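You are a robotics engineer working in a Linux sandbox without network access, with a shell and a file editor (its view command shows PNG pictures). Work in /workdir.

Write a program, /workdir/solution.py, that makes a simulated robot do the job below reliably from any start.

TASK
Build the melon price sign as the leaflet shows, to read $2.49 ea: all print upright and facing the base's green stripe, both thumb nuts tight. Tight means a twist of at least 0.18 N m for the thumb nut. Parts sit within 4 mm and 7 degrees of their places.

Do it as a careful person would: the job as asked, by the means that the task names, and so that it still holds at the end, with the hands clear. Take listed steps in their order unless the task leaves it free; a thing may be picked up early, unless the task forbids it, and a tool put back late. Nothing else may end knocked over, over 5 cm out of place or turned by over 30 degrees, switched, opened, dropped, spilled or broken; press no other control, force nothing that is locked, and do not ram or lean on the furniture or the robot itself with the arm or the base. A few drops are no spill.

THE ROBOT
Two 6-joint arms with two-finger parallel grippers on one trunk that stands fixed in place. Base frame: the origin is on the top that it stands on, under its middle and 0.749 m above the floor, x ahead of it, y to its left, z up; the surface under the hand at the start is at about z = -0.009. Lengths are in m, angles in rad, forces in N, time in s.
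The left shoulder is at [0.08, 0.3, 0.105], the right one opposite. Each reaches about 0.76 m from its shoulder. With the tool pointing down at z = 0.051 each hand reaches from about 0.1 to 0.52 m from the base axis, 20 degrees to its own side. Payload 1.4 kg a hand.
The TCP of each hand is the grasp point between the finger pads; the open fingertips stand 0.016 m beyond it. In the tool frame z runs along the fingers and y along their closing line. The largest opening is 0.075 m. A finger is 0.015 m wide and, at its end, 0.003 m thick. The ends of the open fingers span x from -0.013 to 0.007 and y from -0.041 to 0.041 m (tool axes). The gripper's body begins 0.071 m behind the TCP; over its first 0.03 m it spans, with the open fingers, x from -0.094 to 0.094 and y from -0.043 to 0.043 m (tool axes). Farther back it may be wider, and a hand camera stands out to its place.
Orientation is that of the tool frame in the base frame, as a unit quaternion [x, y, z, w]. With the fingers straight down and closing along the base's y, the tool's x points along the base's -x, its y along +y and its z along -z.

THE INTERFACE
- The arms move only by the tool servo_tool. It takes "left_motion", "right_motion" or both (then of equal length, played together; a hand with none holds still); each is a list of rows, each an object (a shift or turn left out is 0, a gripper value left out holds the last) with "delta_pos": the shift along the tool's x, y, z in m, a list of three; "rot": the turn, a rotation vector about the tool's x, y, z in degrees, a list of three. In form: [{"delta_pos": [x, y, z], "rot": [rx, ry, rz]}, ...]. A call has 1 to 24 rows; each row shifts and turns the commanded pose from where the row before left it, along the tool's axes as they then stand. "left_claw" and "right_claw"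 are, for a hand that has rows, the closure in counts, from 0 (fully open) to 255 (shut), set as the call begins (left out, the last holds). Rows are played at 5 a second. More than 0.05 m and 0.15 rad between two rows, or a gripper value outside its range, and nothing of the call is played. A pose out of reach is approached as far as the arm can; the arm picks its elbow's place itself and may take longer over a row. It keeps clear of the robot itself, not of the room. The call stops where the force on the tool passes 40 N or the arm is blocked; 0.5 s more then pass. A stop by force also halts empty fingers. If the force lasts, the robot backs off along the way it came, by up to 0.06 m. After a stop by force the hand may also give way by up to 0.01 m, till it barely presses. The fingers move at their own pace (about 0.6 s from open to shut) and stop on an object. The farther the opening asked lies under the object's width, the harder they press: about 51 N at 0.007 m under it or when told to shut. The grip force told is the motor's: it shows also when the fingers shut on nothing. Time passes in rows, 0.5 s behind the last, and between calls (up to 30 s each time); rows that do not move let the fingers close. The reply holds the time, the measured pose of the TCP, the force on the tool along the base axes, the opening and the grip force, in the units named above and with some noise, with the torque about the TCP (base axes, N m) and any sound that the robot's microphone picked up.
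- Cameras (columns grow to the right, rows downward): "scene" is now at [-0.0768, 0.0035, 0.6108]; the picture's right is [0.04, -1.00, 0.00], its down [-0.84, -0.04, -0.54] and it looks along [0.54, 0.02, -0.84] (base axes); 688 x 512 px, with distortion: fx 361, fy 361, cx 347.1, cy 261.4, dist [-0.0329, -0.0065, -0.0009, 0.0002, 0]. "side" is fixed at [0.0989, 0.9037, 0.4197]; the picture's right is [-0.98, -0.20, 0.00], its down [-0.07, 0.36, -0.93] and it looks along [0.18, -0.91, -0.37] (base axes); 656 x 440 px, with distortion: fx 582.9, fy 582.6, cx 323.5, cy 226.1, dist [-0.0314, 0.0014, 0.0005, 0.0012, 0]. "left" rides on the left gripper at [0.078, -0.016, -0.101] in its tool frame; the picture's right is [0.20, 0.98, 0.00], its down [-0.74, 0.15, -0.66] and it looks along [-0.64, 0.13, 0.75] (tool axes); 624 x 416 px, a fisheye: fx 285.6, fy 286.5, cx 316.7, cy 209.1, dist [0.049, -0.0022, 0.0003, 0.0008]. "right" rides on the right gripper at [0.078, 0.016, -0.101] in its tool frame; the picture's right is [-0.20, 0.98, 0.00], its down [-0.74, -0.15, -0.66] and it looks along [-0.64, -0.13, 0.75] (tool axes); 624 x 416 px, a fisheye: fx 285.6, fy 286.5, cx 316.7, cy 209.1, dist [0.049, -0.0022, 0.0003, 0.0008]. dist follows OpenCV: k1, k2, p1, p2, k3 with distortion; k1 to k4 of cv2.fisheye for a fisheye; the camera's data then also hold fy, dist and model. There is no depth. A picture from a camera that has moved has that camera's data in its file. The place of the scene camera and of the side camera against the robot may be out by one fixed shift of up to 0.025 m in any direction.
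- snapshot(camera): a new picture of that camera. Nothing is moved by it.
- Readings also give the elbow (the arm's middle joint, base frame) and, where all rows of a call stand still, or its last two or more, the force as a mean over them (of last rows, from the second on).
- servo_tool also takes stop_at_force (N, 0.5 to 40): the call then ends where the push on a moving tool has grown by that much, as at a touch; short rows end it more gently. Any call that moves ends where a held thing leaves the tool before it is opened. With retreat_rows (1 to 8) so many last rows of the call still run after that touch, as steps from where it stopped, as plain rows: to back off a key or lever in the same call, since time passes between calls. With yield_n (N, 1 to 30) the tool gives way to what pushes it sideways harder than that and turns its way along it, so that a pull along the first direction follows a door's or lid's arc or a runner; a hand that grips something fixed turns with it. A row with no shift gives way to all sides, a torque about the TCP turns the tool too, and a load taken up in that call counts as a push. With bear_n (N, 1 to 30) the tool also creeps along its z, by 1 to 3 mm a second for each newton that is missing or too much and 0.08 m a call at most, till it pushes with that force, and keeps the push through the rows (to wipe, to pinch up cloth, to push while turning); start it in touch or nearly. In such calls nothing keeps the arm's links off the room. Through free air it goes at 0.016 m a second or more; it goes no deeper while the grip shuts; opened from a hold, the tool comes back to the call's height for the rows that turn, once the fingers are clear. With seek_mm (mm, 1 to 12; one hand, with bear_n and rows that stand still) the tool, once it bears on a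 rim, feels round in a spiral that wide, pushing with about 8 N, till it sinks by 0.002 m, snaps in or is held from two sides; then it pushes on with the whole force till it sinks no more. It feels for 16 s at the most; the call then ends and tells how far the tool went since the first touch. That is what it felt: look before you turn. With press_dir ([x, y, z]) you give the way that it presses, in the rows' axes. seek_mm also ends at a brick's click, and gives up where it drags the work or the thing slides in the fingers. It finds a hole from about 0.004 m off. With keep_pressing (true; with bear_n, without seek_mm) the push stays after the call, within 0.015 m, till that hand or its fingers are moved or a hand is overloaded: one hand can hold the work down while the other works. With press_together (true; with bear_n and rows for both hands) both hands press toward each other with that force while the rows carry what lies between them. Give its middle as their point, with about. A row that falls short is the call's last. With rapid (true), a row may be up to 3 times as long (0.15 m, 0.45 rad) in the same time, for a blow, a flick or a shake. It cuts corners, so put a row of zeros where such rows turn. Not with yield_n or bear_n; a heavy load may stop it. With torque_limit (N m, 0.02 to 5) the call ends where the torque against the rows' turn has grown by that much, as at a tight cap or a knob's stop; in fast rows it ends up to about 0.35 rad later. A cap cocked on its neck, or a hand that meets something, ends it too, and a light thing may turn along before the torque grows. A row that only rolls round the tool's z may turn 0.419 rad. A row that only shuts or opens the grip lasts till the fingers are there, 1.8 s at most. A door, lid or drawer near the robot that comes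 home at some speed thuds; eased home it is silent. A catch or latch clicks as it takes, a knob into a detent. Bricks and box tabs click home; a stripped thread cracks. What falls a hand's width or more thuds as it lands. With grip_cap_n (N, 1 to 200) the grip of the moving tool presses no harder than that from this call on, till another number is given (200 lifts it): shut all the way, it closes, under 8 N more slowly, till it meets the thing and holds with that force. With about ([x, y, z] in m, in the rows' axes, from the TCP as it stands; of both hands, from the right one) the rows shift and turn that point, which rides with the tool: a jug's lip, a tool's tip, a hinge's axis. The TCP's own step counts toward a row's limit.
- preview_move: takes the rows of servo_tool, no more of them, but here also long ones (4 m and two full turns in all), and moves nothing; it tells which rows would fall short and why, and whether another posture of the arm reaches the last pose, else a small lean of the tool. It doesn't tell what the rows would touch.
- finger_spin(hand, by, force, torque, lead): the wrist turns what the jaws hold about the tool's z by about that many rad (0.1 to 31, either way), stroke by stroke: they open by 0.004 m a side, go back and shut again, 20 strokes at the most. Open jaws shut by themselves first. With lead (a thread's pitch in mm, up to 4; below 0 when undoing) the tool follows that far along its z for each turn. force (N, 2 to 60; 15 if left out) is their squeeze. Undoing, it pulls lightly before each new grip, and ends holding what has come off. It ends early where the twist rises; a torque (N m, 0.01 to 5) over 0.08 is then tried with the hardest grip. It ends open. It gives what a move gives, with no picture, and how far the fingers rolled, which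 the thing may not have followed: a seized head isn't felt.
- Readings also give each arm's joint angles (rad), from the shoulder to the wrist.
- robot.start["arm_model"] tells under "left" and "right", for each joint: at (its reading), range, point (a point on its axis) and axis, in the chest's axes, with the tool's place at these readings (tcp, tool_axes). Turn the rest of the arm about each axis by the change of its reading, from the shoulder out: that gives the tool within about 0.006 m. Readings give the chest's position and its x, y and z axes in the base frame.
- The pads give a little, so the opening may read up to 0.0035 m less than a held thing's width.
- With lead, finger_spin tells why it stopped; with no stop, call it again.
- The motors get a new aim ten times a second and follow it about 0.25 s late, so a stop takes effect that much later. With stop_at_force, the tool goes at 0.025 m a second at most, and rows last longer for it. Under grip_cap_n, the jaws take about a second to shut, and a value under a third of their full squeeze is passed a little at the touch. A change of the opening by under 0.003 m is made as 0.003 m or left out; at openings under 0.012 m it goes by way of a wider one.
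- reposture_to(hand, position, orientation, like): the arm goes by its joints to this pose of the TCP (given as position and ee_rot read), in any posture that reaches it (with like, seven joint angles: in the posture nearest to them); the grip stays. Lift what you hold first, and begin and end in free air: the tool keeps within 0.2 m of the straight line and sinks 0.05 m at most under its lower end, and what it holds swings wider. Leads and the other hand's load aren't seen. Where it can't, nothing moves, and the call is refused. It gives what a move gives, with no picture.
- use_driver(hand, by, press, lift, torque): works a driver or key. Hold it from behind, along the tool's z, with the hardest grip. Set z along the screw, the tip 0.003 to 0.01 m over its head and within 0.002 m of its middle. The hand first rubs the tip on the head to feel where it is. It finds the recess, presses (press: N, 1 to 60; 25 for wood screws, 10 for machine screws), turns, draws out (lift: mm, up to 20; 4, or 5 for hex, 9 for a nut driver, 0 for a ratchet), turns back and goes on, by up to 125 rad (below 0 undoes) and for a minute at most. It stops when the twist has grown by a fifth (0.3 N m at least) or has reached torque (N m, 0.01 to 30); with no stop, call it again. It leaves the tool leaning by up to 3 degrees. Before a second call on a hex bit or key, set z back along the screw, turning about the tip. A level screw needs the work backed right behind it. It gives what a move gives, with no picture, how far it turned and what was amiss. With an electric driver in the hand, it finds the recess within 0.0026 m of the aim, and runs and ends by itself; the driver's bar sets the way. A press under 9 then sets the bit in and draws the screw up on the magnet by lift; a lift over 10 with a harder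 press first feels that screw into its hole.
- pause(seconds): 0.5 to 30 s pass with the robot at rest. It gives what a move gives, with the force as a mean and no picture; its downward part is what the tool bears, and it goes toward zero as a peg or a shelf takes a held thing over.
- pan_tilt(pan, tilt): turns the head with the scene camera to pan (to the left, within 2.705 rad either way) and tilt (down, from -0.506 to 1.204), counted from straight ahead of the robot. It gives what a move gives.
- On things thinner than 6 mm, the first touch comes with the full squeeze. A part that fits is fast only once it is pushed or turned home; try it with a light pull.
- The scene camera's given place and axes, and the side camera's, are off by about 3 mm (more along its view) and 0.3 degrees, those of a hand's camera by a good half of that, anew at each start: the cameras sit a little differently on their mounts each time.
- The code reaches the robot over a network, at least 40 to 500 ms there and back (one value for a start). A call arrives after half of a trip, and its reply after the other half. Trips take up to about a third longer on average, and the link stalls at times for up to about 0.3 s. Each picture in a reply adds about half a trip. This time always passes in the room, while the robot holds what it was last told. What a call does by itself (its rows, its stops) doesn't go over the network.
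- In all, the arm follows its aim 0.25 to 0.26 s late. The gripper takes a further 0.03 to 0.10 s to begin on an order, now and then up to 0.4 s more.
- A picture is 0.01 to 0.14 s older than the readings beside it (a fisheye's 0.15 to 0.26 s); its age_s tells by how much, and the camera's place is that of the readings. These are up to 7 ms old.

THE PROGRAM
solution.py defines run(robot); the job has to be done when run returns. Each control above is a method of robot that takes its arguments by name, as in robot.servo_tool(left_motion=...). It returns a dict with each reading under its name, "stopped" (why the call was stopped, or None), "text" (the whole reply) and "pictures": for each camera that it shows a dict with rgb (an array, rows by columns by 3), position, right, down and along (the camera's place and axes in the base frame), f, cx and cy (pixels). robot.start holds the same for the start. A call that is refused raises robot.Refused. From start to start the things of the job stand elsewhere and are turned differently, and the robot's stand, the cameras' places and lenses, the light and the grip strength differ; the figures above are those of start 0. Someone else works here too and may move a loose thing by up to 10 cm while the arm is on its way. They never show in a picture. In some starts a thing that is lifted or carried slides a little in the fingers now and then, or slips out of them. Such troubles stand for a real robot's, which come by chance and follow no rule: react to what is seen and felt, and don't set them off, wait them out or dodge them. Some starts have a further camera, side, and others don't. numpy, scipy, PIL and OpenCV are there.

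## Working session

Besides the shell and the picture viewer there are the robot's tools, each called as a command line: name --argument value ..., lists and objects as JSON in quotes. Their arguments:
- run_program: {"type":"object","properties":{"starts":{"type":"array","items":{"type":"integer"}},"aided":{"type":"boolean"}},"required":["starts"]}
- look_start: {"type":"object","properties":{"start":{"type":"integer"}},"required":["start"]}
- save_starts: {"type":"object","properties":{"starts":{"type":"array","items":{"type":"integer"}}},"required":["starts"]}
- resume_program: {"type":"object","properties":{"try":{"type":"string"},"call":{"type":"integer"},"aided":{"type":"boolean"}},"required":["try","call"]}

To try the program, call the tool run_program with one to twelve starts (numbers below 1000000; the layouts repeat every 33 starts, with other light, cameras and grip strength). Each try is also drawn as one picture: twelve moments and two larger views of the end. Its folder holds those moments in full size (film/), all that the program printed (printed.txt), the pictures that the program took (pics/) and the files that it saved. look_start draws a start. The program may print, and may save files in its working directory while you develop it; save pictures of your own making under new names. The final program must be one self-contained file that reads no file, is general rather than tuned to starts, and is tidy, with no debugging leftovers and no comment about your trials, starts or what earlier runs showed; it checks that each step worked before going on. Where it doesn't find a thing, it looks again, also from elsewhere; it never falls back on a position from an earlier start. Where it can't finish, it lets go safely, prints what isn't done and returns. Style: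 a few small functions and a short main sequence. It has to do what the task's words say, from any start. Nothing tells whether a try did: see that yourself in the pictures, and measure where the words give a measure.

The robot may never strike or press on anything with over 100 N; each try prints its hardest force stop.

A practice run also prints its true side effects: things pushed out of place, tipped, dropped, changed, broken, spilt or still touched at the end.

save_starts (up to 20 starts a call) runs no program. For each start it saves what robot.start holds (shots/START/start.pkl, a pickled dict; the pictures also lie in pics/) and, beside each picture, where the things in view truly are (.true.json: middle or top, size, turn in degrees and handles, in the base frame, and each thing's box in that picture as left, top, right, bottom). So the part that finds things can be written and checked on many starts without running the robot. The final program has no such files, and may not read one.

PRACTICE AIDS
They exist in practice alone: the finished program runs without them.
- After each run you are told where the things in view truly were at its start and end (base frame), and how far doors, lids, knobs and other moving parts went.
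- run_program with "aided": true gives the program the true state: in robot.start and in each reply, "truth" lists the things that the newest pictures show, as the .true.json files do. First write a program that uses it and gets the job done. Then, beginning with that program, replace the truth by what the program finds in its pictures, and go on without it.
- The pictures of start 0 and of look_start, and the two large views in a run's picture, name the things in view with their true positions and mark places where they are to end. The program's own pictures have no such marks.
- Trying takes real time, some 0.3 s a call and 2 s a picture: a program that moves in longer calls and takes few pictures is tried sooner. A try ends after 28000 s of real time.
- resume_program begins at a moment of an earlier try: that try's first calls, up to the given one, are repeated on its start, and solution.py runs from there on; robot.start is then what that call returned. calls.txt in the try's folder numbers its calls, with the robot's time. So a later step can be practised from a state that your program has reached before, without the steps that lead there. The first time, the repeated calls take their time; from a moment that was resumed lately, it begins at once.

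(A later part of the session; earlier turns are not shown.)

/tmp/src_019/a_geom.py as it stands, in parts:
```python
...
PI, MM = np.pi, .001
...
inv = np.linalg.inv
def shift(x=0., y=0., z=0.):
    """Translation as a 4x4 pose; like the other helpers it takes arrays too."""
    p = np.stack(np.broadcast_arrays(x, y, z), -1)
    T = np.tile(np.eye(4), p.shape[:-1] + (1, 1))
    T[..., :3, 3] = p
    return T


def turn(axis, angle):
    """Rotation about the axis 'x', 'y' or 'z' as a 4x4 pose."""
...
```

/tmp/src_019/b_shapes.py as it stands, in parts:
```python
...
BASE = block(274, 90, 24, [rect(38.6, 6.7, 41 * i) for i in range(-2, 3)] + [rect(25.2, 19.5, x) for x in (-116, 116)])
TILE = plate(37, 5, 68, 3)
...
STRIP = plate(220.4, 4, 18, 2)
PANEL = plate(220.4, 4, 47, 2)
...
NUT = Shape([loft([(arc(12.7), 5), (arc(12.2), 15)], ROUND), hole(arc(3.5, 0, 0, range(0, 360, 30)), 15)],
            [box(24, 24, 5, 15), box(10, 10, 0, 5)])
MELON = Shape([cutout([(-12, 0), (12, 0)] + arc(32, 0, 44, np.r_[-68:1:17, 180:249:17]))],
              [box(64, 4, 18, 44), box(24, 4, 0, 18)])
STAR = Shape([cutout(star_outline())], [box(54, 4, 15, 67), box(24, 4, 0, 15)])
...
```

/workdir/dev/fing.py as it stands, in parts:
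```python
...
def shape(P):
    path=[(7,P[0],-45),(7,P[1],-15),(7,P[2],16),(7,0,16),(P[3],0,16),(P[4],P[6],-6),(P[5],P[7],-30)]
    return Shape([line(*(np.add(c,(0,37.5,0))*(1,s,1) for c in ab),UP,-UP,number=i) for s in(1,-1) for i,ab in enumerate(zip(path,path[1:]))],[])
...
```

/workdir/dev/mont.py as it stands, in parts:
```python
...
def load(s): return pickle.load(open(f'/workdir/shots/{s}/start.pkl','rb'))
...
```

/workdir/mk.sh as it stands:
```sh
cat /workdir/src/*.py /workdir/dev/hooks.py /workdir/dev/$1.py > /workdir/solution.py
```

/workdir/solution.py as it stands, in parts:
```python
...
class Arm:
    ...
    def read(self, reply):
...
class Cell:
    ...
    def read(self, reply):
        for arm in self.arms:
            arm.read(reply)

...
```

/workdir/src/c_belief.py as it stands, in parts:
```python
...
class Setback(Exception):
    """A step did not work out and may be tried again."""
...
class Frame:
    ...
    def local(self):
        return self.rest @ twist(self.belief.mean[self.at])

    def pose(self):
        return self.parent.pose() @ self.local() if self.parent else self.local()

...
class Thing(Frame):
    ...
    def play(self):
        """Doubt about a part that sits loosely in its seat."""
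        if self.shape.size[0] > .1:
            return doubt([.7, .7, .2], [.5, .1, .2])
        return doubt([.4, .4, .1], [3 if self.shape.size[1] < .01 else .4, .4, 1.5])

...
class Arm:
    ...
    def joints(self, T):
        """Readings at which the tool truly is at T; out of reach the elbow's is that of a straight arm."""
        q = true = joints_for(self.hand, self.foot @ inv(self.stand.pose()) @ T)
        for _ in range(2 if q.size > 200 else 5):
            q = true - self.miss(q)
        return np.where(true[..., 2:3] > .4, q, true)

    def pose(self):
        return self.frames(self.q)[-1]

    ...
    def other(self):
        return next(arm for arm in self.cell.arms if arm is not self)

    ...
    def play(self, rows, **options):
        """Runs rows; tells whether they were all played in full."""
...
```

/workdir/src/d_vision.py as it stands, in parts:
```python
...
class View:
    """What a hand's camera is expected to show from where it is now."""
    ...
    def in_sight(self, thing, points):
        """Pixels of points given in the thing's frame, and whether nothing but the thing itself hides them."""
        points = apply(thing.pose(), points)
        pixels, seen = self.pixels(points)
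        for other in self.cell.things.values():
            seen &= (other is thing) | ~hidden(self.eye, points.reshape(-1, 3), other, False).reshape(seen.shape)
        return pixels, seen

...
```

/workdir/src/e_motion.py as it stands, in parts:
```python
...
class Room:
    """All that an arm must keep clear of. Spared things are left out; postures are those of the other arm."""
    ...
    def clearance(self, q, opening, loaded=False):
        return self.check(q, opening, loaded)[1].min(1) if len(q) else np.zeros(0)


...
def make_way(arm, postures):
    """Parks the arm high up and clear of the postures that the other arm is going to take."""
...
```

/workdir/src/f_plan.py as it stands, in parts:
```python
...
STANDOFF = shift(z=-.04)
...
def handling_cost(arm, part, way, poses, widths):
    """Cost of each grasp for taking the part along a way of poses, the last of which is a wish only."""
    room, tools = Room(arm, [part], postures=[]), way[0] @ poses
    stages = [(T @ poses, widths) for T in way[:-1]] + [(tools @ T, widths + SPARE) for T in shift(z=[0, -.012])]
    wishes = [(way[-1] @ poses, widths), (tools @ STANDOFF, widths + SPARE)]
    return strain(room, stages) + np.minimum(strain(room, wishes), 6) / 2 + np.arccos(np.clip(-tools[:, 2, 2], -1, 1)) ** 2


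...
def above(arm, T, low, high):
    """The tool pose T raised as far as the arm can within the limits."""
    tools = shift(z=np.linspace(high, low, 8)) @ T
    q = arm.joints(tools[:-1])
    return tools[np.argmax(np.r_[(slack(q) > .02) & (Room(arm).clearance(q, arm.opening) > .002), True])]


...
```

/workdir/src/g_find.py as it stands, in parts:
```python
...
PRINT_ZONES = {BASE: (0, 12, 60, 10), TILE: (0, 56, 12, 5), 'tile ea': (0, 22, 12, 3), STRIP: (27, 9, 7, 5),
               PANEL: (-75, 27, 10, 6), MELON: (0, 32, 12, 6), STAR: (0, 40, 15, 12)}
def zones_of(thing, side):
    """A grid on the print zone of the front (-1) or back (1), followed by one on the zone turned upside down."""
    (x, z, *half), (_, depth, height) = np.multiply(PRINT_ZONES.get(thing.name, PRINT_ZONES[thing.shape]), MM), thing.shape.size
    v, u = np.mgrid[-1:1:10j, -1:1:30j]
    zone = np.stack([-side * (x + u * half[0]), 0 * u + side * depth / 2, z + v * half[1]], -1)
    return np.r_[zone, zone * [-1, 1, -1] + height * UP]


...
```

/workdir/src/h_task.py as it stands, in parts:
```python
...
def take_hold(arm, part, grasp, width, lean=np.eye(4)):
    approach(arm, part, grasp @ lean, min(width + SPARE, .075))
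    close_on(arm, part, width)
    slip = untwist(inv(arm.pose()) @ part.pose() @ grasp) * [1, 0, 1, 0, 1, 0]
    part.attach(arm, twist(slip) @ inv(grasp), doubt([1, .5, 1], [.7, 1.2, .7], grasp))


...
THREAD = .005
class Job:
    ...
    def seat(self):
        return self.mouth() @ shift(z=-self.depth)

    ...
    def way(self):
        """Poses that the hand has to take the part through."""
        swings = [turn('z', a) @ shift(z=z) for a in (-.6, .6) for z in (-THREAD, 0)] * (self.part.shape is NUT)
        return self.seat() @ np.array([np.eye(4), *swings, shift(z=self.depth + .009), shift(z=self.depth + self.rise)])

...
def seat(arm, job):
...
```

View /workdir/view/g.png

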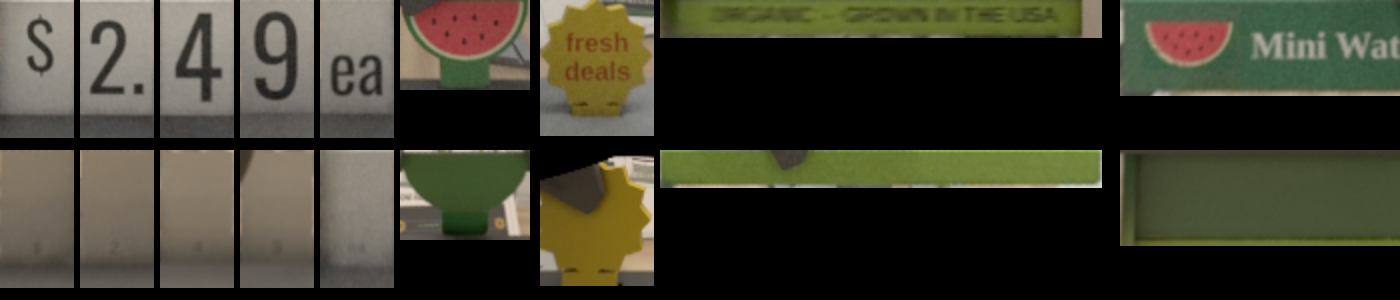

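```bash
cd /workdir && ./ed <<'E'
@@ g span
# A zone (x, z, half width
==
def face_views(arm, thing):
==
# Each front has an ink, which is a change of colour, and boxes (left, right, low, high): a field, then the print on it.
BLACK_INK, RED_INK, GREEN_INK = (0, 0, -1), (1, 0, 0), (-1, -1, 0)
PRINTS = {BASE: (GREEN_INK, (-120, 120, 2, 22), (-100, 100, 7, 17)),
          TILE: (BLACK_INK, (-16, 16, 3, 65), (-11, 11, 18, 62)),
          'tile $': (BLACK_INK, (-16, 16, 3, 65), (-5, 8, 33, 60)),
          'tile ea': (BLACK_INK, (-16, 16, 3, 65), (-13, 13, 21, 42)),
          STRIP: (BLACK_INK, (-102, 102, 7, 13), (-88, -36, 0, 18), (-18, 88, 0, 18)),
          PANEL: (RED_INK, (-102, 102, 12, 35), (-90, -62, 20, 35)),
          MELON: (RED_INK, (-9, 9, 3, 40), (-9, 9, 19, 40)),
          STAR: (RED_INK, (-17, 17, 21, 56), (-15, 15, 26, 34), (-15, 15, 41, 49))}


def print_of(thing):
    """The ink, a grid (x, z) over the field of the front, and where on it the print is, upright and upside down."""
    ink, (left, right, low, high), *boxes = PRINTS.get(thing.name, PRINTS[thing.shape])
    z, x = np.mgrid[low:high + 1, left:right + 1]
    mask = np.any([(a <= x) & (x <= b) & (c <= z) & (z <= d) for a, b, c, d in boxes], 0)
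    return ink, x * MM, z * MM, (mask, mask[::-1, ::-1])


def face_of(thing, side):
    """A grid of points on the front (-1) or the back (1)."""
    _, x, z, _ = print_of(thing)
    return np.stack([-side * x, 0 * x + side * thing.shape.size[1] / 2, z], -1)


def amounts_of_print(thing, colours, seen):
    """How much more of the ink a face has where the print would be, upright and upside down."""
    ink, x, z, masks = print_of(thing)
    terms = [np.stack([mask, x, z, x * x, np.ones_like(x)], -1)[seen] for mask in masks]
    return [np.linalg.lstsq(A, colours[seen] @ ink, rcond=None)[0][0] for A in terms]


@@ g sub
        seen = View(arm).in_sight(thing, zones_of(thing, side))[1]
==
        seen = View(arm).in_sight(thing, face_of(thing, side)[::3, ::3])[1]
@@ g span
            colours, seen = photo.colours(thing, zones_of(thing, side))
==
    raise Setback(f'no view of the face
==
            return side, amounts_of_print(thing, *photo.colours(thing, face_of(thing, side)))
@@ g span
def amount_of_print(shape, colours, seen):
==
def find_front(cell, thing):
==
@@ g sub
thing.shape in PRINT_ZONES and
==
thing.shape in PRINTS and
E
cat > dev/faces4.py <<'E'
from lib import *
import types
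SH={'base':BASE,'origin strip':STRIP,'name panel':PANEL,'melon topper':MELON,'star topper':STAR}
def am(name,c,seen):
    t=types.SimpleNamespace(name=name,shape=SH.get(name,TILE));_,x,z,_=print_of(t);i=(z*1000).round().astype(int),(x*1000).round().astype(int)+c.shape[1]//2
    return '%d/%d'%tuple(100*np.array(amounts_of_print(t,c[i],seen[i])))
D=collections.defaultdict(list)
for run,name,side,w,im,c,seen in pickle.load(open('faces3.pkl','rb')): D[name,side].append(am(name,c,seen))
for k in sorted(D): print(k[0],int(k[1]),*D[k])
for nm in ('base','origin strip'): print(*[am(name,c[::-1],seen[::-1]) for run,name,w,a,im,c,seen in pickle.load(open('faces.pkl','rb')) if name==nm])
E
cd dev; python faces4.py
```

```text
base -1 51/51 50/50 51/51 88/88 83/83 83/83 92/92 66/66 66/66 66/66 67/67
base 1 0/0 0/0 0/0 1/1 0/0 1/1 1/1 1/1 0/0
melon topper -1 112/27 109/27 104/20 101/20 95/13 111/26 114/24 95/15 95/14 113/38 115/38 111/27 106/21 105/27 102/33 104/27 99/31 103/25 97/26 113/37 93/16 100/32 88/15 100/22
melon topper 1 7/10 3/5 2/5 8/1 -20/0 -5/-1
name panel -1 110/21 110/19 126/30 123/28 119/29 124/22 123/21 57/12 77/13 102/13
name panel 1 -2/-1 -1/-3 -1/-2 -3/0 -2/-3 -4/0 -4/1 -4/-1 -2/-1 -2/-1 0/-1
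origin strip -1 13/-3 13/0 14/0 18/3
origin strip 1 -5/-5 -3/-3 -6/-7 -5/-5 -1/4 -2/2 -3/0 -5/-1 -1/-6 -6/-4 -1/-1 -4/0
star topper -1 12/11 11/12 14/14 11/11 12/11 20/19 17/16 16/15 15/14 13/14 14/14 14/13 13/13 12/12 14/13 12/12 18/17 15/14
star topper 1 0/1 0/0
tile $ -1 55/-16 56/-14 37/-12 37/-12 48/-16 49/-16 49/-16 53/-15 53/-15 53/-15 53/-15 51/-17
tile $ 1 -3/-1 -2/0 -2/0 -5/3 -5/3 -1/-1 -2/-1 -5/0
tile 2. -1 29/20 29/19 7/-14 18/-3 24/0 18/-13 15/-5 15/-6 16/-6 15/-7 14/-3 18/0 18/0 18/0 16/-3
tile 2. 1 -12/-7 -13/-10 -9/-5 -9/-5 -9/-5 -12/-7 -14/-9
tile 4 -1 23/12 28/38 25/10 19/8 23/11 23/11 23/11 27/14 37/19 29/15 26/13 27/13 28/1 26/-3 26/-6 24/11
tile 4 1 -13/-10 -10/-6 -9/-6 -7/-6 -7/-6 -11/-7 -11/-7 -10/-7 -11/-7 -7/-3 -9/-5 -9/-5 -8/-5
tile 9 -1 39/16 37/15 43/8 43/14 42/15 57/26 55/24 56/24
tile 9 1 -12/-9 -9/-6 -9/-7 -8/-7 -9/-7 -11/-8 -10/-7 -10/-7 -16/-10 -16/-10 -10/-6 -8/-5 -9/-7 -6/-4 -6/-3 -7/-3 -8/-7
tile ea -1 38/19 47/22 35/16 35/15 46/23 37/17 43/19 43/20 29/13 57/30 55/28 49/24 50/23 48/23 47/24 46/23
tile ea 1 -7/-7 -7/-8 -7/-8 -7/-8 -12/-9 -12/-10 -16/-12 -16/-12 -13/-10 -9/-8 -9/-9 -16/-20 -17/-21
74/74 0/0 0/0 0/0 81/81 90/90 88/88 0/0 91/91 59/59 0/0 -1/-1 -1/-1 82/82 0/0 93/93
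16/8 17/13 0/4 -2/1 3/9 3/-3 25/12 -2/3 26/16 -8/-3 20/15 27/12 2/1 -3/0 20/3 0/0 -4/-4
```

```bash
cd /workdir && ./ed <<'E'
@@ g sub
BLACK_INK, RED_INK, GREEN_INK = (0, 0, -1), (1, 0, 0), (-1, -1, 0)
==
BLACK_INK, RED_INK, ORANGE_INK, GREEN_INK = (0, 0, -1), (.25, 0, 0), (1.3, 0, 0), (-.7, -.7, 0)
@@ g sub
STAR: (RED_INK,
==
STAR: (ORANGE_INK,
@@ g sub
max(upright, upside_down) > 1,
==
max(upright, upside_down) > .08,
E
cat dev/dry.py dev/dryall.sh; cat dev/m4.py | head -40
```

```text
"""Kinematic dry run: ideal arm, no pictures."""
exec(open("/workdir/dev/lib.py").read())
import traceback
os.chdir('/tmp');exec(open('/workdir/dev/hooks.py').read())
class Sim:
    class Refused(Exception): pass
    def __init__(s,n):
        s.start=load(n);s.start['truth']=truth(n);c=Cell(Fake(n));s.T={a.hand:a.aim for a in c.arms};s.w={h:.075 for h in SIDE};s.t=0;s.calls=0;s.q={a.hand:a.q for a in c.arms}
    def reply(s):
        r=dict(stopped=None,time=s.t,text='');s.calls+=1
        for h in SIDE:
            c=joints_for(h,s.T[h]);q=s.q[h]=np.clip(s.q[h],c-FRICTION*.8,c+FRICTION*.8);k=SIDE[h]
            r.update({h+'_joint angles':[-k*q[0],q[1],0,q[2],q[3],k*q[4]+PI/2,k*q[5]],h+'_position':links(h,q)[-1][:3,3],h+'_grip_width':s.w[h],h+'_wrist_torque':[0.,0,0],h+'_contact_force':[0,0,0]})
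        return r
    def pause(s,seconds): s.t+=seconds;return s.reply()
    def servo_tool(s,**k):
        for h in SIDE:
            for r in k.get(h+'_motion',[]):
                assert norm(r['delta_pos'])<=.05 and np.radians(norm(r.get('rot',0)))<=.15,r
                s.T[h]=s.T[h]@twist(np.r_[r['delta_pos'],np.radians(r.get('rot',[0,0,0]))]);s.t+=.2
            if h+'_claw' in k: s.w[h]=.075*(1-k[h+'_claw']/255) or s.width
        s.t+=.7;return s.reply()
class Blind(View):
    def __init__(s,arm): s.arm,s.cell=arm,arm.cell;s.expected=collections.defaultdict(lambda:50);s.found=s.expected;arm.cell.robot.t+=.8
    def share(s,t): return 1
    def lacks(s,t): return False
    def colours(s,t,p): return np.zeros(p.shape),np.ones(p.shape[:-1],bool)
def find_front(cell,thing): read_face(cell,thing);thing.unread=False
look=lambda arm,*a,**k:Blind(arm)
_th=close_on
def close_on(arm,part,width): arm.cell.robot.width=width;return _th(arm,part,width)
_sw=swing
def swing(arm,nut,*a,**k): _sw(arm,nut,*a,**k);nut.rest=shift(STUD*MM,0,.154);arm.torque[2]=.5
def push_home(arm,job): steer(arm,job.tool(shift(z=-job.depth)));return True
align_cameras=None
def note(*a):
    if a[0]=='STROKES': print('%s%d/%d'%(a[1][0],a[2],a[3]),end=' ')
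    if a[0]=='PLAN' and cell.things[a[1]].parent not in cell.arms: print(a[1].replace('tile ','').replace(' ','')[:5]+':'+'>'.join(h[0]+str(t) for h,_,t in a[4]),end=' ',flush=True)
for n in eval(sys.argv[1]):
    t=time.time();cell=Cell(Sim(n));cell.read(cell.robot.start);cell.belief.mean+=cell.belief.root()@np.random.default_rng(n+int(os.environ.get('SEED',0))).normal(size=len(cell.belief.mean));from_truth(cell);[a.drive([PARK]) for a in cell.arms];print(n,end=' ')
    for job in jobs_of(cell.things):
        try:
            if job.part.name in('tile $','origin strip'): x=cell.things['base'] if job.part.shape is TILE else job.part;print('view %.1f'%max([v[0] for a in cell.arms for v in face_views(a,x,(-1,1))]),end=' ')
            try: fit(cell,job)
            except Setback as e: print('(%s)'%str(e)[:12],end=' ');park_both(cell);fit(cell,job)
        except Setback as e:
            tb=e.__traceback__
            while tb.tb_next: tb=tb.tb_next
            L=tb.tb_frame.f_locals;info=''
            if 'begin' in L: info=[[sorted(set(np.degrees(np.arctan2(L['poses'][np.isfinite(c),2,0],-L['poses'][np.isfinite(c),2,2])).round().astype(int).tolist())) for c in L[k]] for k in('begin','finish')];info=[[x[:1]+x[-1:] for x in y] for y in info]
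            if 'path' in L:
                a=L['arm'];g=Room(a).check(np.array([a.q,L['q']]),a.opening,True)[1];info=a.q,L['q'],g.min(1)*1000,g.argmin(1),g.shape[1]
            print('\n   !!',job.part.name,e,info,[f.name for f in traceback.extract_tb(e.__traceback__)[1:]]);b=cell.things['base'];job.part.attach(b,inv(b.pose())@job.seat(),doubt(1,1))
            for a in cell.arms: a.drive([PARK])
    print('sim %d s, cpu %d s'%(cell.robot.t,time.time()-t))
(python3 dry.py "$1[::2]" > /tmp/dry0.txt 2>&1) & python3 dry.py "$1[1::2]" > /tmp/dry1.txt 2>&1; wait
cat /tmp/dry0.txt /tmp/dry1.txt | grep -o "^[0-9][0-9]* \|!!.*\|.*Error.*" | sed "s/array//g; s/\['fetch', 'plan', 'plan'\]//" | tr '\n' ' ' | sed 's/!!/\n!!/g'
def run(robot):
    cell = resume(robot, '019_start107', 193); job = [j for j in jobs_of(cell.things) if j.part.name == 'origin strip'][0]
    GRIP_SPOTS[STRIP] = [(-101, 7, 0), (101, 7, 0)]
    (arm, grasp, width), *rest = plan(cell, job)
    def show(tag):
        r = cell.robot.snapshot(camera='right'); t = [t for t in r['truth'] if t['name'] in ('origin strip',)]
        print(tag, (arm.pose() @ PAD)[:3, 3] * 1000, [(np.array(x['centre']) * 1000) for x in t], arm.opening, (inv(job.part.local()) @ PAD)[:3, 3] * 1000)
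    try:
        pick(arm, job.part, grasp, width, job.lean); show('up')
        park_both(cell); look(arm); show('park')
    except Setback as e: print(e); show('x')
```

```bash
cd /workdir/dev && sed -i 's/thing.unread=False/thing.unread=()/; s/face_views(a,x,(-1,1))/(setattr(x,"unread",(-1,1)) or face_views(a,x))/' dry.py && time bash dryall.sh "[3,8,15,21]"; cat /tmp/dry0.txt /tmp/dry1.txt | cut -c1-420
```

```text
3  
!! nut 1 no hand can seat the nut 1  ['fit', 'fetch'] 
!! nut 2 no hand can seat the nut 2  ['fit', 'fetch'] 15  
!! nut 1 no hand can seat the nut 1  ['fit', 'fetch'] 
!! nut 2 no hand can seat the nut 2  ['fit', 'fetch'] 8  
!! nut 1 no hand can seat the nut 1  ['fit', 'fetch'] 
!! nut 2 no hand can seat the nut 2  ['fit', 'fetch'] 21  
!! nut 1 no hand can seat the nut 1  ['fit', 'fetch'] 
!! nut 2 no hand can seat the nut 2  ['fit', 'fetch'] 3 view 3.8 $:r-20 2.:r-15 4:r-15 9:l-35 ea:l-25 post1:r-60>l-160>r-30 post1:r-60>l-160>r-25 post1:r-60>l-160>r-25 post2:l-35 view 4.9 origi:r-25 namep:r-30 cross:r35 nut1:r15>T nut1:r-15 nut1:r-15 nut1:r-15 nut1:r-15 nut1:r-15 (no hand can ) nut1:r-15 nut1:r15>T nut1:r-15 nut1:r-15 nut1:r-15 nut1:r-15 
   !! nut 1 no hand can seat the nut 1  ['fit', 'fetch']
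nut2:r15>T nut2:r-15 nut2:r-15 nut2:r-15 (no hand can ) nut2:r-15 nut2:r-15 nut2:r-15 nut2:r-15 
   !! nut 2 no hand can seat the nut 2  ['fit', 'fetch']
melon:r40>l180>r-35 start:l-40>r-160>l-75 sim 1351 s, cpu 140 s
15 view 4.3 $:l-10 2.:l-15 4:l-20 9:r-45 ea:l-35 post1:l-15 post1:l-15 post1:l-15 post2:l5>r-160>l-45 view 5.7 origi:r-25 namep:r25 cross:l-30 nut1:l10>T nut1:l-15 nut1:l-15 nut1:l-15 nut1:l-15 nut1:l-15 (no hand can ) nut1:l-15 nut1:l10>T nut1:l-15 nut1:l-15 nut1:l-15 nut1:l-15 
   !! nut 1 no hand can seat the nut 1  ['fit', 'fetch']
nut2:l10>T nut2:r-15 nut2:r-15 nut2:r-15 (no hand can ) nut2:r-15 nut2:r-15 nut2:r-15 nut2:r-15 
   !! nut 2 no hand can seat the nut 2  ['fit', 'fetch']
melon:l-25 start:l-40 sim 1287 s, cpu 123 s
8 view 4.3 $:l-15 2.:l-20 4:r-20 9:r-30 ea:r-30 post1:l-20 post1:l-20 post1:l-20 post2:l-5>r-140>l-53 view 4.4 origi:r-5 namep:r-10 cross:r-10 nut1:r-10 nut1:r-10 nut1:r-10 nut1:r-10 nut1:r-10 nut1:r-10 (no hand can ) nut1:r-10 nut1:r-10 nut1:r-10 nut1:r-10 nut1:r-10 nut1:r-10 
   !! nut 1 no hand can seat the nut 1  ['fit', 'fetch']
nut2:r-10 nut2:r-10 nut2:r-10 nut2:r-10 (no hand can ) nut2:r-10 nut2:r-10 nut2:r-10 nut2:r-10 
   !! nut 2 no hand can seat the nut 2  ['fit', 'fetch']
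melon:r-15 start:l-45 sim 1175 s, cpu 132 s
21 view 4.3 $:r-10 2.:r-20 4:r-20 9:r-20 ea:r-20 post1:l-25 post1:l-25 post1:l-25 post2:r-45>l-140>r-30 view 4.6 origi:r20 namep:r25 cross:r25 nut1:r-15 nut1:r-15 nut1:r-15 nut1:r-15 nut1:r-15 nut1:r-15 (no hand can ) nut1:r-15 nut1:r-15 nut1:r-15 nut1:r-15 nut1:r-15 nut1:r-15 
   !! nut 1 no hand can seat the nut 1  ['fit', 'fetch']
nut2:r-15 nut2:r-15 nut2:r-15 nut2:r-15 (no hand can ) nut2:r-15 nut2:r-15 nut2:r-15 nut2:r-15 
   !! nut 2 no hand can seat the nut 2  ['fit', 'fetch']
melon:l-40 start:l-53 sim 1200 s, cpu 121 s
real	4m24.075s
user	8m14.153s
sys	0m15.616s
```

```bash
cd /workdir && ./ed <<'E'
@@ h sub
    return inv(part.pose()) @ tools[np.argmax(touching)] if touching.any() else grasp
==
    return inv(part.pose()) @ tools[np.argmax(touching)] if touching.any() and part.shape is not NUT else grasp
E
cd dev; sed -i "s/if a\[0\]=='PLAN' and cell.things\[a\[1\]\].parent not in cell.arms:/if a[0]=='PLAN' and (cell.things[a[1]].parent not in cell.arms or len(a[4])>1):/" dry.py; time bash dryall.sh "[5,9]"; cat /tmp/dry0.txt /tmp/dry1.txt | cut -c1-620; cat ../src/b_shapes.py | sed -n 60,150p
```

```text
5  
!! nut 2 no hand can seat the nut 2  ['fit', 'fetch'] 9  
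!! nut 1 no hand can seat the nut 1  ['fit', 'fetch'] 5 view 3.0 $:l-5 2.:l-10 4:r-53 9:l5 ea:l-10 post1:l-35 post1:l-30 post1:l-30 post2:l-10 view 4.3 origi:r-15 namep:r-15 cross:r-15 nut1:l-15 nut1:r0>T nut1:l-15 l96/19 nut2:r-15 nut2:r-15>T nut2:r-15 nut2:r-15>T nut2:r-15 nut2:r-15>T nut2:r-15 nut2:r-15>T (no hand can ) nut2:r-15 nut2:r-15>T nut2:r-15 nut2:r-15>T nut2:r-15 nut2:r-15>T nut2:r-15 nut2:r-15>T 
   !! nut 2 no hand can seat the nut 2  ['fit', 'fetch']
melon:r-20 start:l-30 sim 998 s, cpu 73 s
9 view 3.6 $:r-10 2.:r-20 4:r-20 9:r-15 ea:r-25 post1:l-20 post1:l-20 post1:l-20 post2:r-30 view 4.2 origi:r20 origi:r20>l-90>r30 origi:l-90>r30 namep:r20 cross:r-40 nut1:r-15 nut1:r-15 nut1:r-15 nut1:r-15>T nut1:r-15 nut1:r-15>T nut1:r-15 nut1:r-15>T nut1:r-15 nut1:r-15>T (no hand can ) nut1:r-15 nut1:r-15 nut1:r-15 nut1:r-15>T nut1:r-15 nut1:r-15>T nut1:r-15 nut1:r-15>T nut1:r-15 nut1:r-15>T 
   !! nut 1 no hand can seat the nut 1  ['fit', 'fetch']
nut2:r-15 nut2:r-15>T nut2:r-15 r103/14 melon:l-40 start:l-53 sim 1031 s, cpu 90 s
    nexts = np.roll(rings, -1, 1)
    faces = np.cross(nexts[1:] - rings[:-1], rings[1:] - nexts[:-1])
    faces = np.r_[[0 * rings[0] - UP], faces / norm(faces, axis=-1)[..., None], [0 * rings[0] + UP]]
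    edges = []
    for k, i in np.ndindex(rings.shape[:2]):
        if (k or foot) and faces[k, i] @ faces[k + 1, i] < .99:
            edges.append(line(rings[k, i], nexts[k, i], faces[k, i], faces[k + 1, i]))
        if k:
            edges.append(line(rings[k - 1, i], rings[k, i], faces[k, i], faces[k, i - 1], kind))
    return np.vstack(edges)


def prism(outline, low, high, kind=SHARP, foot=True):
    return loft([(outline, low), (outline, high)], kind, foot)


def hole(outline, z):
    return np.vstack([line([*a, z], [*b, z], UP, UP, HOLE) for a, b in zip(outline, outline[1:] + outline[:1])])


def moved(edges, rotation):
    return np.c_[apply(rotation, edges[:, :12].reshape(-1, 3)).reshape(-1, 12), edges[:, 12:]]


def cutout(outline):
    """Edges of a standing 4 mm sheet."""
    return moved(prism(outline, -2, 2, ROUND), turn('x', PI / 2))


def box(w, d, low, high, x=0, y=0):
    return np.array([x, y, (low + high) / 2, w / 2, d / 2, (high - low) / 2]) * MM


class Shape:
    """Edges to look for, and boxes (middle, half size) that hide and obstruct."""

    def __init__(self, edges, boxes):
        self.edges, self.boxes = np.vstack(edges), np.array(boxes)
        self.size = np.ptp(self.edges[:, :3], axis=0)
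        cells = np.unique(np.round(self.edges[:, :3] / .012), axis=0, return_index=True)[1]
        self.points = self.edges[cells, :3]


def block(w, d, h, holes=()):
    return Shape([prism(rect(w, d), 0, h)] + [hole(outline, h) for outline in holes], [box(w, d, 0, h)])


def plate(w, d, h, lead_in):
    return Shape([loft([(rect(w - 4, d / 2), 0), (rect(w, d), lead_in), (rect(w, d), h)])], [box(w, d, 0, h)])


def post_shape():
    def grooved(half):
        return [(-12, -9), (12, -9), (12, -half), (5, -half), (5, half), (12, half), (12, 9), (-12, 9)]

    lower = loft([(rect(19, 13), 0), (rect(24, 18), 4), (rect(24, 18), 76.5)])
    stud = [(arc(r, STUD, 0, range(0, 360, 30)), z) for r, z in ((3, 143), (3, 165.5), (2, 167))]
    return Shape([lower[lower[:, 2] < .0764], loft(stud, ROUND, foot=False),
                  loft([(grooved(2.65), 76.5), (grooved(2.65), 139), (grooved(4.6), 143)], foot=False)],
                 [box(24, 18, 0, 76.5), box(17, 18, 0, 143, -3.5), box(5.5, 5.5, 143, 167, STUD)]
                 + [box(24, d, 0, h, 0, s * (9 - d / 2)) for s in (-1, 1) for d, h in ((6.3, 139), (4.4, 143))])


def star_outline():
    rays = [arc(24 if angle % 30 else 28, 0, 39.5, [angle])[0] for angle in range(-60, 241, 15)]
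    return [(-12, 0), (12, 0)] + rays


FINGER_OUTLINE = np.array([(7, 59.2, -45), (7, 46.4, -15), (7, 40, 16), (7, 37.5, 16), (-4.9, 37.5, 16),
                           (-23.8, 37.8, -6), (-45.7, 39.5, -30)])
OPEN_FINGERS = Shape([line(a * [1, s, 1], b * [1, s, 1], UP, -UP)
                      for a, b in zip(FINGER_OUTLINE, FINGER_OUTLINE[1:]) for s in (1, -1)], [])
STUD = -3
BASE = block(274, 90, 24, [rect(38.6, 6.7, 41 * i) for i in range(-2, 3)] + [rect(25.2, 19.5, x) for x in (-116, 116)])
TILE = plate(37, 5, 68, 3)
POST = post_shape()
STRIP = plate(220.4, 4, 18, 2)
PANEL = plate(220.4, 4, 47, 2)
BAR = block(268, 20, 12, [outline for s in (-1, 1) for outline in (arc(4.2, 119 * s), rect(25.2, 5.2, 45 * s))])
NUT = Shape([loft([(arc(12.7), 5), (arc(12.2), 15)], ROUND), hole(arc(3.5, 0, 0, range(0, 360, 30)), 15)],
            [box(24, 24, 5, 15), box(10, 10, 0, 5)])
MELON = Shape([cutout([(-12, 0), (12, 0)] + arc(32, 0, 44, np.r_[-68:1:17, 180:249:17]))],
              [box(64, 4, 18, 44), box(24, 4, 0, 18)])
STAR = Shape([cutout(star_outline())], [box(54, 4, 15, 67), box(24, 4, 0, 15)])
TILE_HOLDER = Shape([prism(rect(220, 110), 0, 17.7), prism(rect(220, 41, 0, 34.5), 17.7, 50, foot=False)],
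                    [box(220, 110, 0, 17.7), box(220, 41, 0, 50, 0, 34.5)])
POST_HOLDER = block(280, 60, 24)
PANEL_HOLDER = block(170, 90, 14)
LEAFLET = Shape([moved(prism(rect(420, 315, 0, 157.5), -1, 0), turn('x', 1.))],
                [box(420, 200 - y, 0, 1.56 * y + 45, 0, 100 + y / 2) for y in range(0, 160, 30)])
WALL = Shape([line((0, 0, 0), (1, 0, 0), -UP, -UP)], [box(3000, 100, 0, 1000, 0, 50)])
real	1m31.408s
user	2m35.128s
sys	0m7.195s
```

```bash
cd /workdir && diff <(sed -n '/^# -* choosing grasps/,/^def chain_of_hands/p' runs/019_start102/solution.py) <(sed -n '/^# -* choosing grasps/,/^def chain_of_hands/p' src/f_plan.py) | cut -c1-170; sed -n 1,32p src/b_shapes.py; grep -n "^PAD\|^DOWN" src/*.py; grep -h "PLAN nut" runs/019*/log.txt | cut -c1-100 | head -40
```

```text
12c12
<     STRIP: [(x, z, .5 * (x == 0) + (z - 11) / 4) for x in (-45, 0, 45) for z in (11, 15, 17.5)] + [(-85, 12, 2), (85, 12, 2)],
---
>     STRIP: [(x, z, .5 * (x == 0) + (z - 8) / 4) for x in (-45, 0, 45) for z in (8, 11, 15)] + [(-85, 12, 2), (85, 12, 2)],
14,15c14,15
<     BAR: [(0, 10.5, 0), (0, 13, .3), (-50, 12, .8), (50, 12, .8), (-85, 12, 3), (85, 12, 3)],
<     NUT: [(0, 11, 0), (0, 13, .2)],
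---
>     BAR: [(0, 9, 0), (-50, 9, .8), (50, 9, .8), (-85, 9, 3), (85, 9, 3), (-50, 3, 2), (50, 3, 2)],
>     NUT: [(0, 10, 0)],
30c30
<             + [(shift(x * MM, y, z * MM) @ edges, span, 4 + 300 * abs(y)) for x, z in EDGE_SPOTS[shape] for y in (-.0065, 0, .0065)])
---
>             + [(shift(x * MM, y, z * MM) @ edges, span, 4 + 300 * abs(y)) for x, z in EDGE_SPOTS[shape] for y in (-.006, 0, .006)])
106c106
<     way_up = shift(z=np.array([0, .022 if part.shape is POST else .015, LIFT])) @ part.pose()
---
>     way_up = shift(z=np.array([.003, .022 if part.shape is POST else .015, LIFT])) @ part.pose()


def beads(a, b, radius, count):
    """A row of balls (x, y, z, radius), given in mm."""
    return np.c_[np.linspace(a, b, count), np.full(count, radius)] * MM


def finger_balls(depths):
    """Balls that fill a finger at these distances from its tip."""
    radii = np.interp(depths, [0, 31, 61], [1.4, 4.5, 11])
    return np.vstack([beads((7 - r, r, 16 - d), (1.3 * r - 5 - .88 * d, r, 16 - d), r, 2 + (d > 10))
                      for d, r in zip(depths, radii)])


FINGER = [finger_balls([1.5, 7, 13, 21, 31]),
          np.vstack([finger_balls([32, 44, 58]), beads((-6, 15, -57), (-82, 14, -61), 15, 4)])]
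LIMBS = [(0, beads((0, 0, -40), (15, 0, 40), 52, 3)),
         (1, beads((0, 0, 50), (0, 0, 264), 42, 5)),
         (2, beads((30, 0, 45), (190, 0, 60), 42, 4)),
         (3, np.vstack([beads((0, 0, 0), (62, 0, -74), 42, 3), beads((0, 0, -74), (0, 0, -74), 38, 1)])),
         (6, beads((-44, 0, -115), (-44, 0, -140), 36, 2)),
         (6, np.vstack([beads((-1, y, -85), (-80, y, -88), 22, 3) for y in (-26, 26)])),
         (6, beads((-2, 0, -83), (-84, 0, -83), 13, 7)),
         (6, beads((10, 0, -115), (55, 0, -112), 16, 3))]


def arm_balls(hand, opening):
    """The arm as convex groups of balls: a list of (link, balls)."""
    camera = np.array([[85, -17 * SIDE[hand], -109, 20]]) * MM
    return LIMBS + [(6, camera)] + [(6, (balls + [0, opening / 2, 0, 0]) * [1, s, 1, 1]) for balls in FINGER for s in (1, -1)]


src/a_geom.py:60:DOWN = np.diag([-1., 1, -1, 1])
src/a_geom.py:61:PAD = shift(z=.009)
1437 PLAN nut 1 call 1108 [('right', [0.0, 0.013], 15), ('T', 0, '')] 3.02
1437 PLAN nut 1 call 1108 [('right', [0.0, 0.013], -25)] 3.17
1437 PLAN nut 1 call 1108 [('right', [0.0, 0.013], -25)] 3.00
1481 PLAN nut 1 call 1131 [('right', [-0.001, 0.013], -25)] 2.19
1885 PLAN nut 2 call 1363 [('right', [0.0, 0.013], 15), ('T', 0, '')] 3.67
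1917 PLAN nut 2 call 1385 [('right', [-0.0, 0.012], 15), ('T', 0, '')] 2.59
1937 PLAN nut 2 call 1393 [('right', [0.0, 0.013], -25)] 3.96
1969 PLAN nut 2 call 1416 [('right', [-0.002, 0.013], -26)] 2.58
1528 PLAN nut 1 call 1156 [('left', [0.0, 0.013], 0), ('T', 0, '')] 2.94
1528 PLAN nut 1 call 1156 [('right', [0.0, 0.013], -30)] 3.30
1528 PLAN nut 1 call 1156 [('right', [0.0, 0.013], -30)] 3.31
1574 PLAN nut 1 call 1181 [('right', [0.002, 0.012], -31)] 1.89
2038 PLAN nut 2 call 1451 [('left', [0.0, 0.013], -25)] 3.88
2080 PLAN nut 2 call 1480 [('left', [0.001, 0.012], -25)] 2.81
1367 PLAN nut 1 call 1108 [('right', [0.0, 0.013], -25)] 3.59
1367 PLAN nut 1 call 1108 [('right', [0.0, 0.013], -25)] 3.75
1367 PLAN nut 1 call 1108 [('right', [0.0, 0.013], -25)] 3.63
1407 PLAN nut 1 call 1131 [('right', [-0.001, 0.012], -26)] 2.68
1516 PLAN nut 1 call 1232 [('right', [-0.0, 0.012], -27)] 2.44
1619 PLAN nut 1 call 1331 [('right', [0.0, 0.011], -28)] 2.49
2046 PLAN nut 2 call 1612 [('left', [0.0, 0.013], -20)] 4.11
2076 PLAN nut 2 call 1632 [('left', [-0.001, 0.012], -21)] 2.50
1661 PLAN nut 1 call 1107 [('left', [0.0, 0.013], -35)] 3.36
1661 PLAN nut 1 call 1107 [('left', [0.0, 0.013], -35)] 3.45
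1661 PLAN nut 1 call 1107 [('left', [0.0, 0.013], -35)] 3.32
1712 PLAN nut 1 call 1133 [('left', [0.002, 0.013], -36)] 2.45
2206 PLAN nut 2 call 1399 [('left', [0.0, 0.013], -20)] 4.75
2246 PLAN nut 2 call 1424 [('left', [-0.001, 0.012], -21)] 3.10
1053 PLAN nut 1 call 992 [('right', [0.0, 0.013], -20)] 4.00
1053 PLAN nut 1 call 992 [('right', [0.0, 0.013], -20)] 4.14
1053 PLAN nut 1 call 992 [('right', [0.0, 0.013], -20)] 4.09
1092 PLAN nut 1 call 1015 [('right', [0.0, 0.012], -21)] 2.82
1417 PLAN nut 2 call 1219 [('right', [0.0, 0.013], -30)] 3.14
1446 PLAN nut 2 call 1243 [('right', [0.001, 0.012], -30)] 2.13
1584 PLAN nut 2 call 1398 [('right', [0.003, 0.011], -31), ('T', 0, '')] 1.87
1600 PLAN nut 2 call 1407 [('right', [0.0, 0.013], -30)] 3.57
1626 PLAN nut 2 call 1428 [('right', [-0.0, 0.013], -28)] 1.78
1681 PLAN nut 1 call 1174 [('right', [0.0, 0.013], -30)] 3.09
1681 PLAN nut 1 call 1174 [('right', [0.0, 0.013], -30)] 3.41
1681 PLAN nut 1 call 1174 [('right', [0.0, 0.013], -30)] 3.39
```

```bash
cd /workdir && ./ed <<'E'
@@ f sub
    NUT: [(0, 10, 0)],
==
    NUT: [(0, 11, 0), (0, 13, .2)],
@@ h span
def deepened(arm, part, grasp, width):
==
    for T in (shift(z=.008) @ arm.pose(), above(
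==
def deepened(arm, job, grasp, width):
    """A grasp close to the ground, lowered until the fingertips touch down or would be in the way at the seat."""
    pose = job.part.pose()
    grasps = inv(pose) @ shift(z=-np.arange(0, .006, .0005)) @ pose @ grasp
    touching = Room(arm, [job.part]).clearance(arm.joints(pose @ grasps @ job.lean), width) < -.0003
    cost = handling_cost(arm, job.part, job.way() @ turn('z', job.turn), grasps, np.full(len(grasps), width))
    return grasps[np.argmax(touching | (cost > cost[0] + 5)) * touching.any()]


def pick(arm, job, grasp, width):
    part = job.part
    make_way(arm.other(), [arm.joints(part.pose() @ grasp @ job.lean @ STANDOFF)])
    part.homes = [(part.parent, part.local(), 2 * part.play())]
    take_hold(arm, part, deepened(arm, job, grasp, width), width, job.lean)
@@ h sub
            pick(arm, job.part, *grip, job.lean)
==
            pick(arm, job, *grip)
@@ h span
        """Poses that the hand has to take the part through."""
==
    def foot(self, end=0):
==
        """Poses that the hand has to take the part through; less is asked of a grasp that is already made."""
        held = self.part.parent in self.part.cell.arms
        swings = [turn('z', a) @ shift(z=z) for a in (-.6, .6) for z in (-THREAD, 0)] * (self.part.shape is NUT and not held)
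        return self.seat() @ np.array([shift(z=.002 * held), *swings, *shift(z=self.depth + np.array([.009, self.rise]))])

E
cd dev; time bash dryall.sh "[5,9]"; cat /tmp/dry0.txt /tmp/dry1.txt | cut -c1-620
```

```text
5  9  5 view 3.0 $:l-5 2.:l-10 4:r-53 9:l5 ea:l-10 post1:l-35 post1:l-30 post1:l-30 post2:l-10 view 4.3 origi:r-15 namep:r-15 cross:r-15 nut1:r-30 nut1:r-30 nut1:r-30 l96/19 nut2:r-20 r144/14 melon:r-20 start:l-30 sim 858 s, cpu 51 s
9 view 3.6 $:r-10 2.:r-20 4:r-20 9:r-15 ea:r-25 post1:l-20 post1:l-20 post1:l-20 post2:r-30 view 4.2 origi:r20 namep:r20 cross:r-40 nut1:r-20 nut1:r-20 nut1:r-20 r144/14 nut2:r-30 r103/14 melon:l-40 start:l-53 sim 826 s, cpu 56 s
real	0m56.859s
user	1m41.102s
sys	0m6.019s
```

```bash
cd /workdir && bash mk.sh m3 && python -c "import ast;ast.parse(open('solution.py').read())" && python -m pyflakes solution.py 2>/dev/null | head
```

```text
(no output)
```

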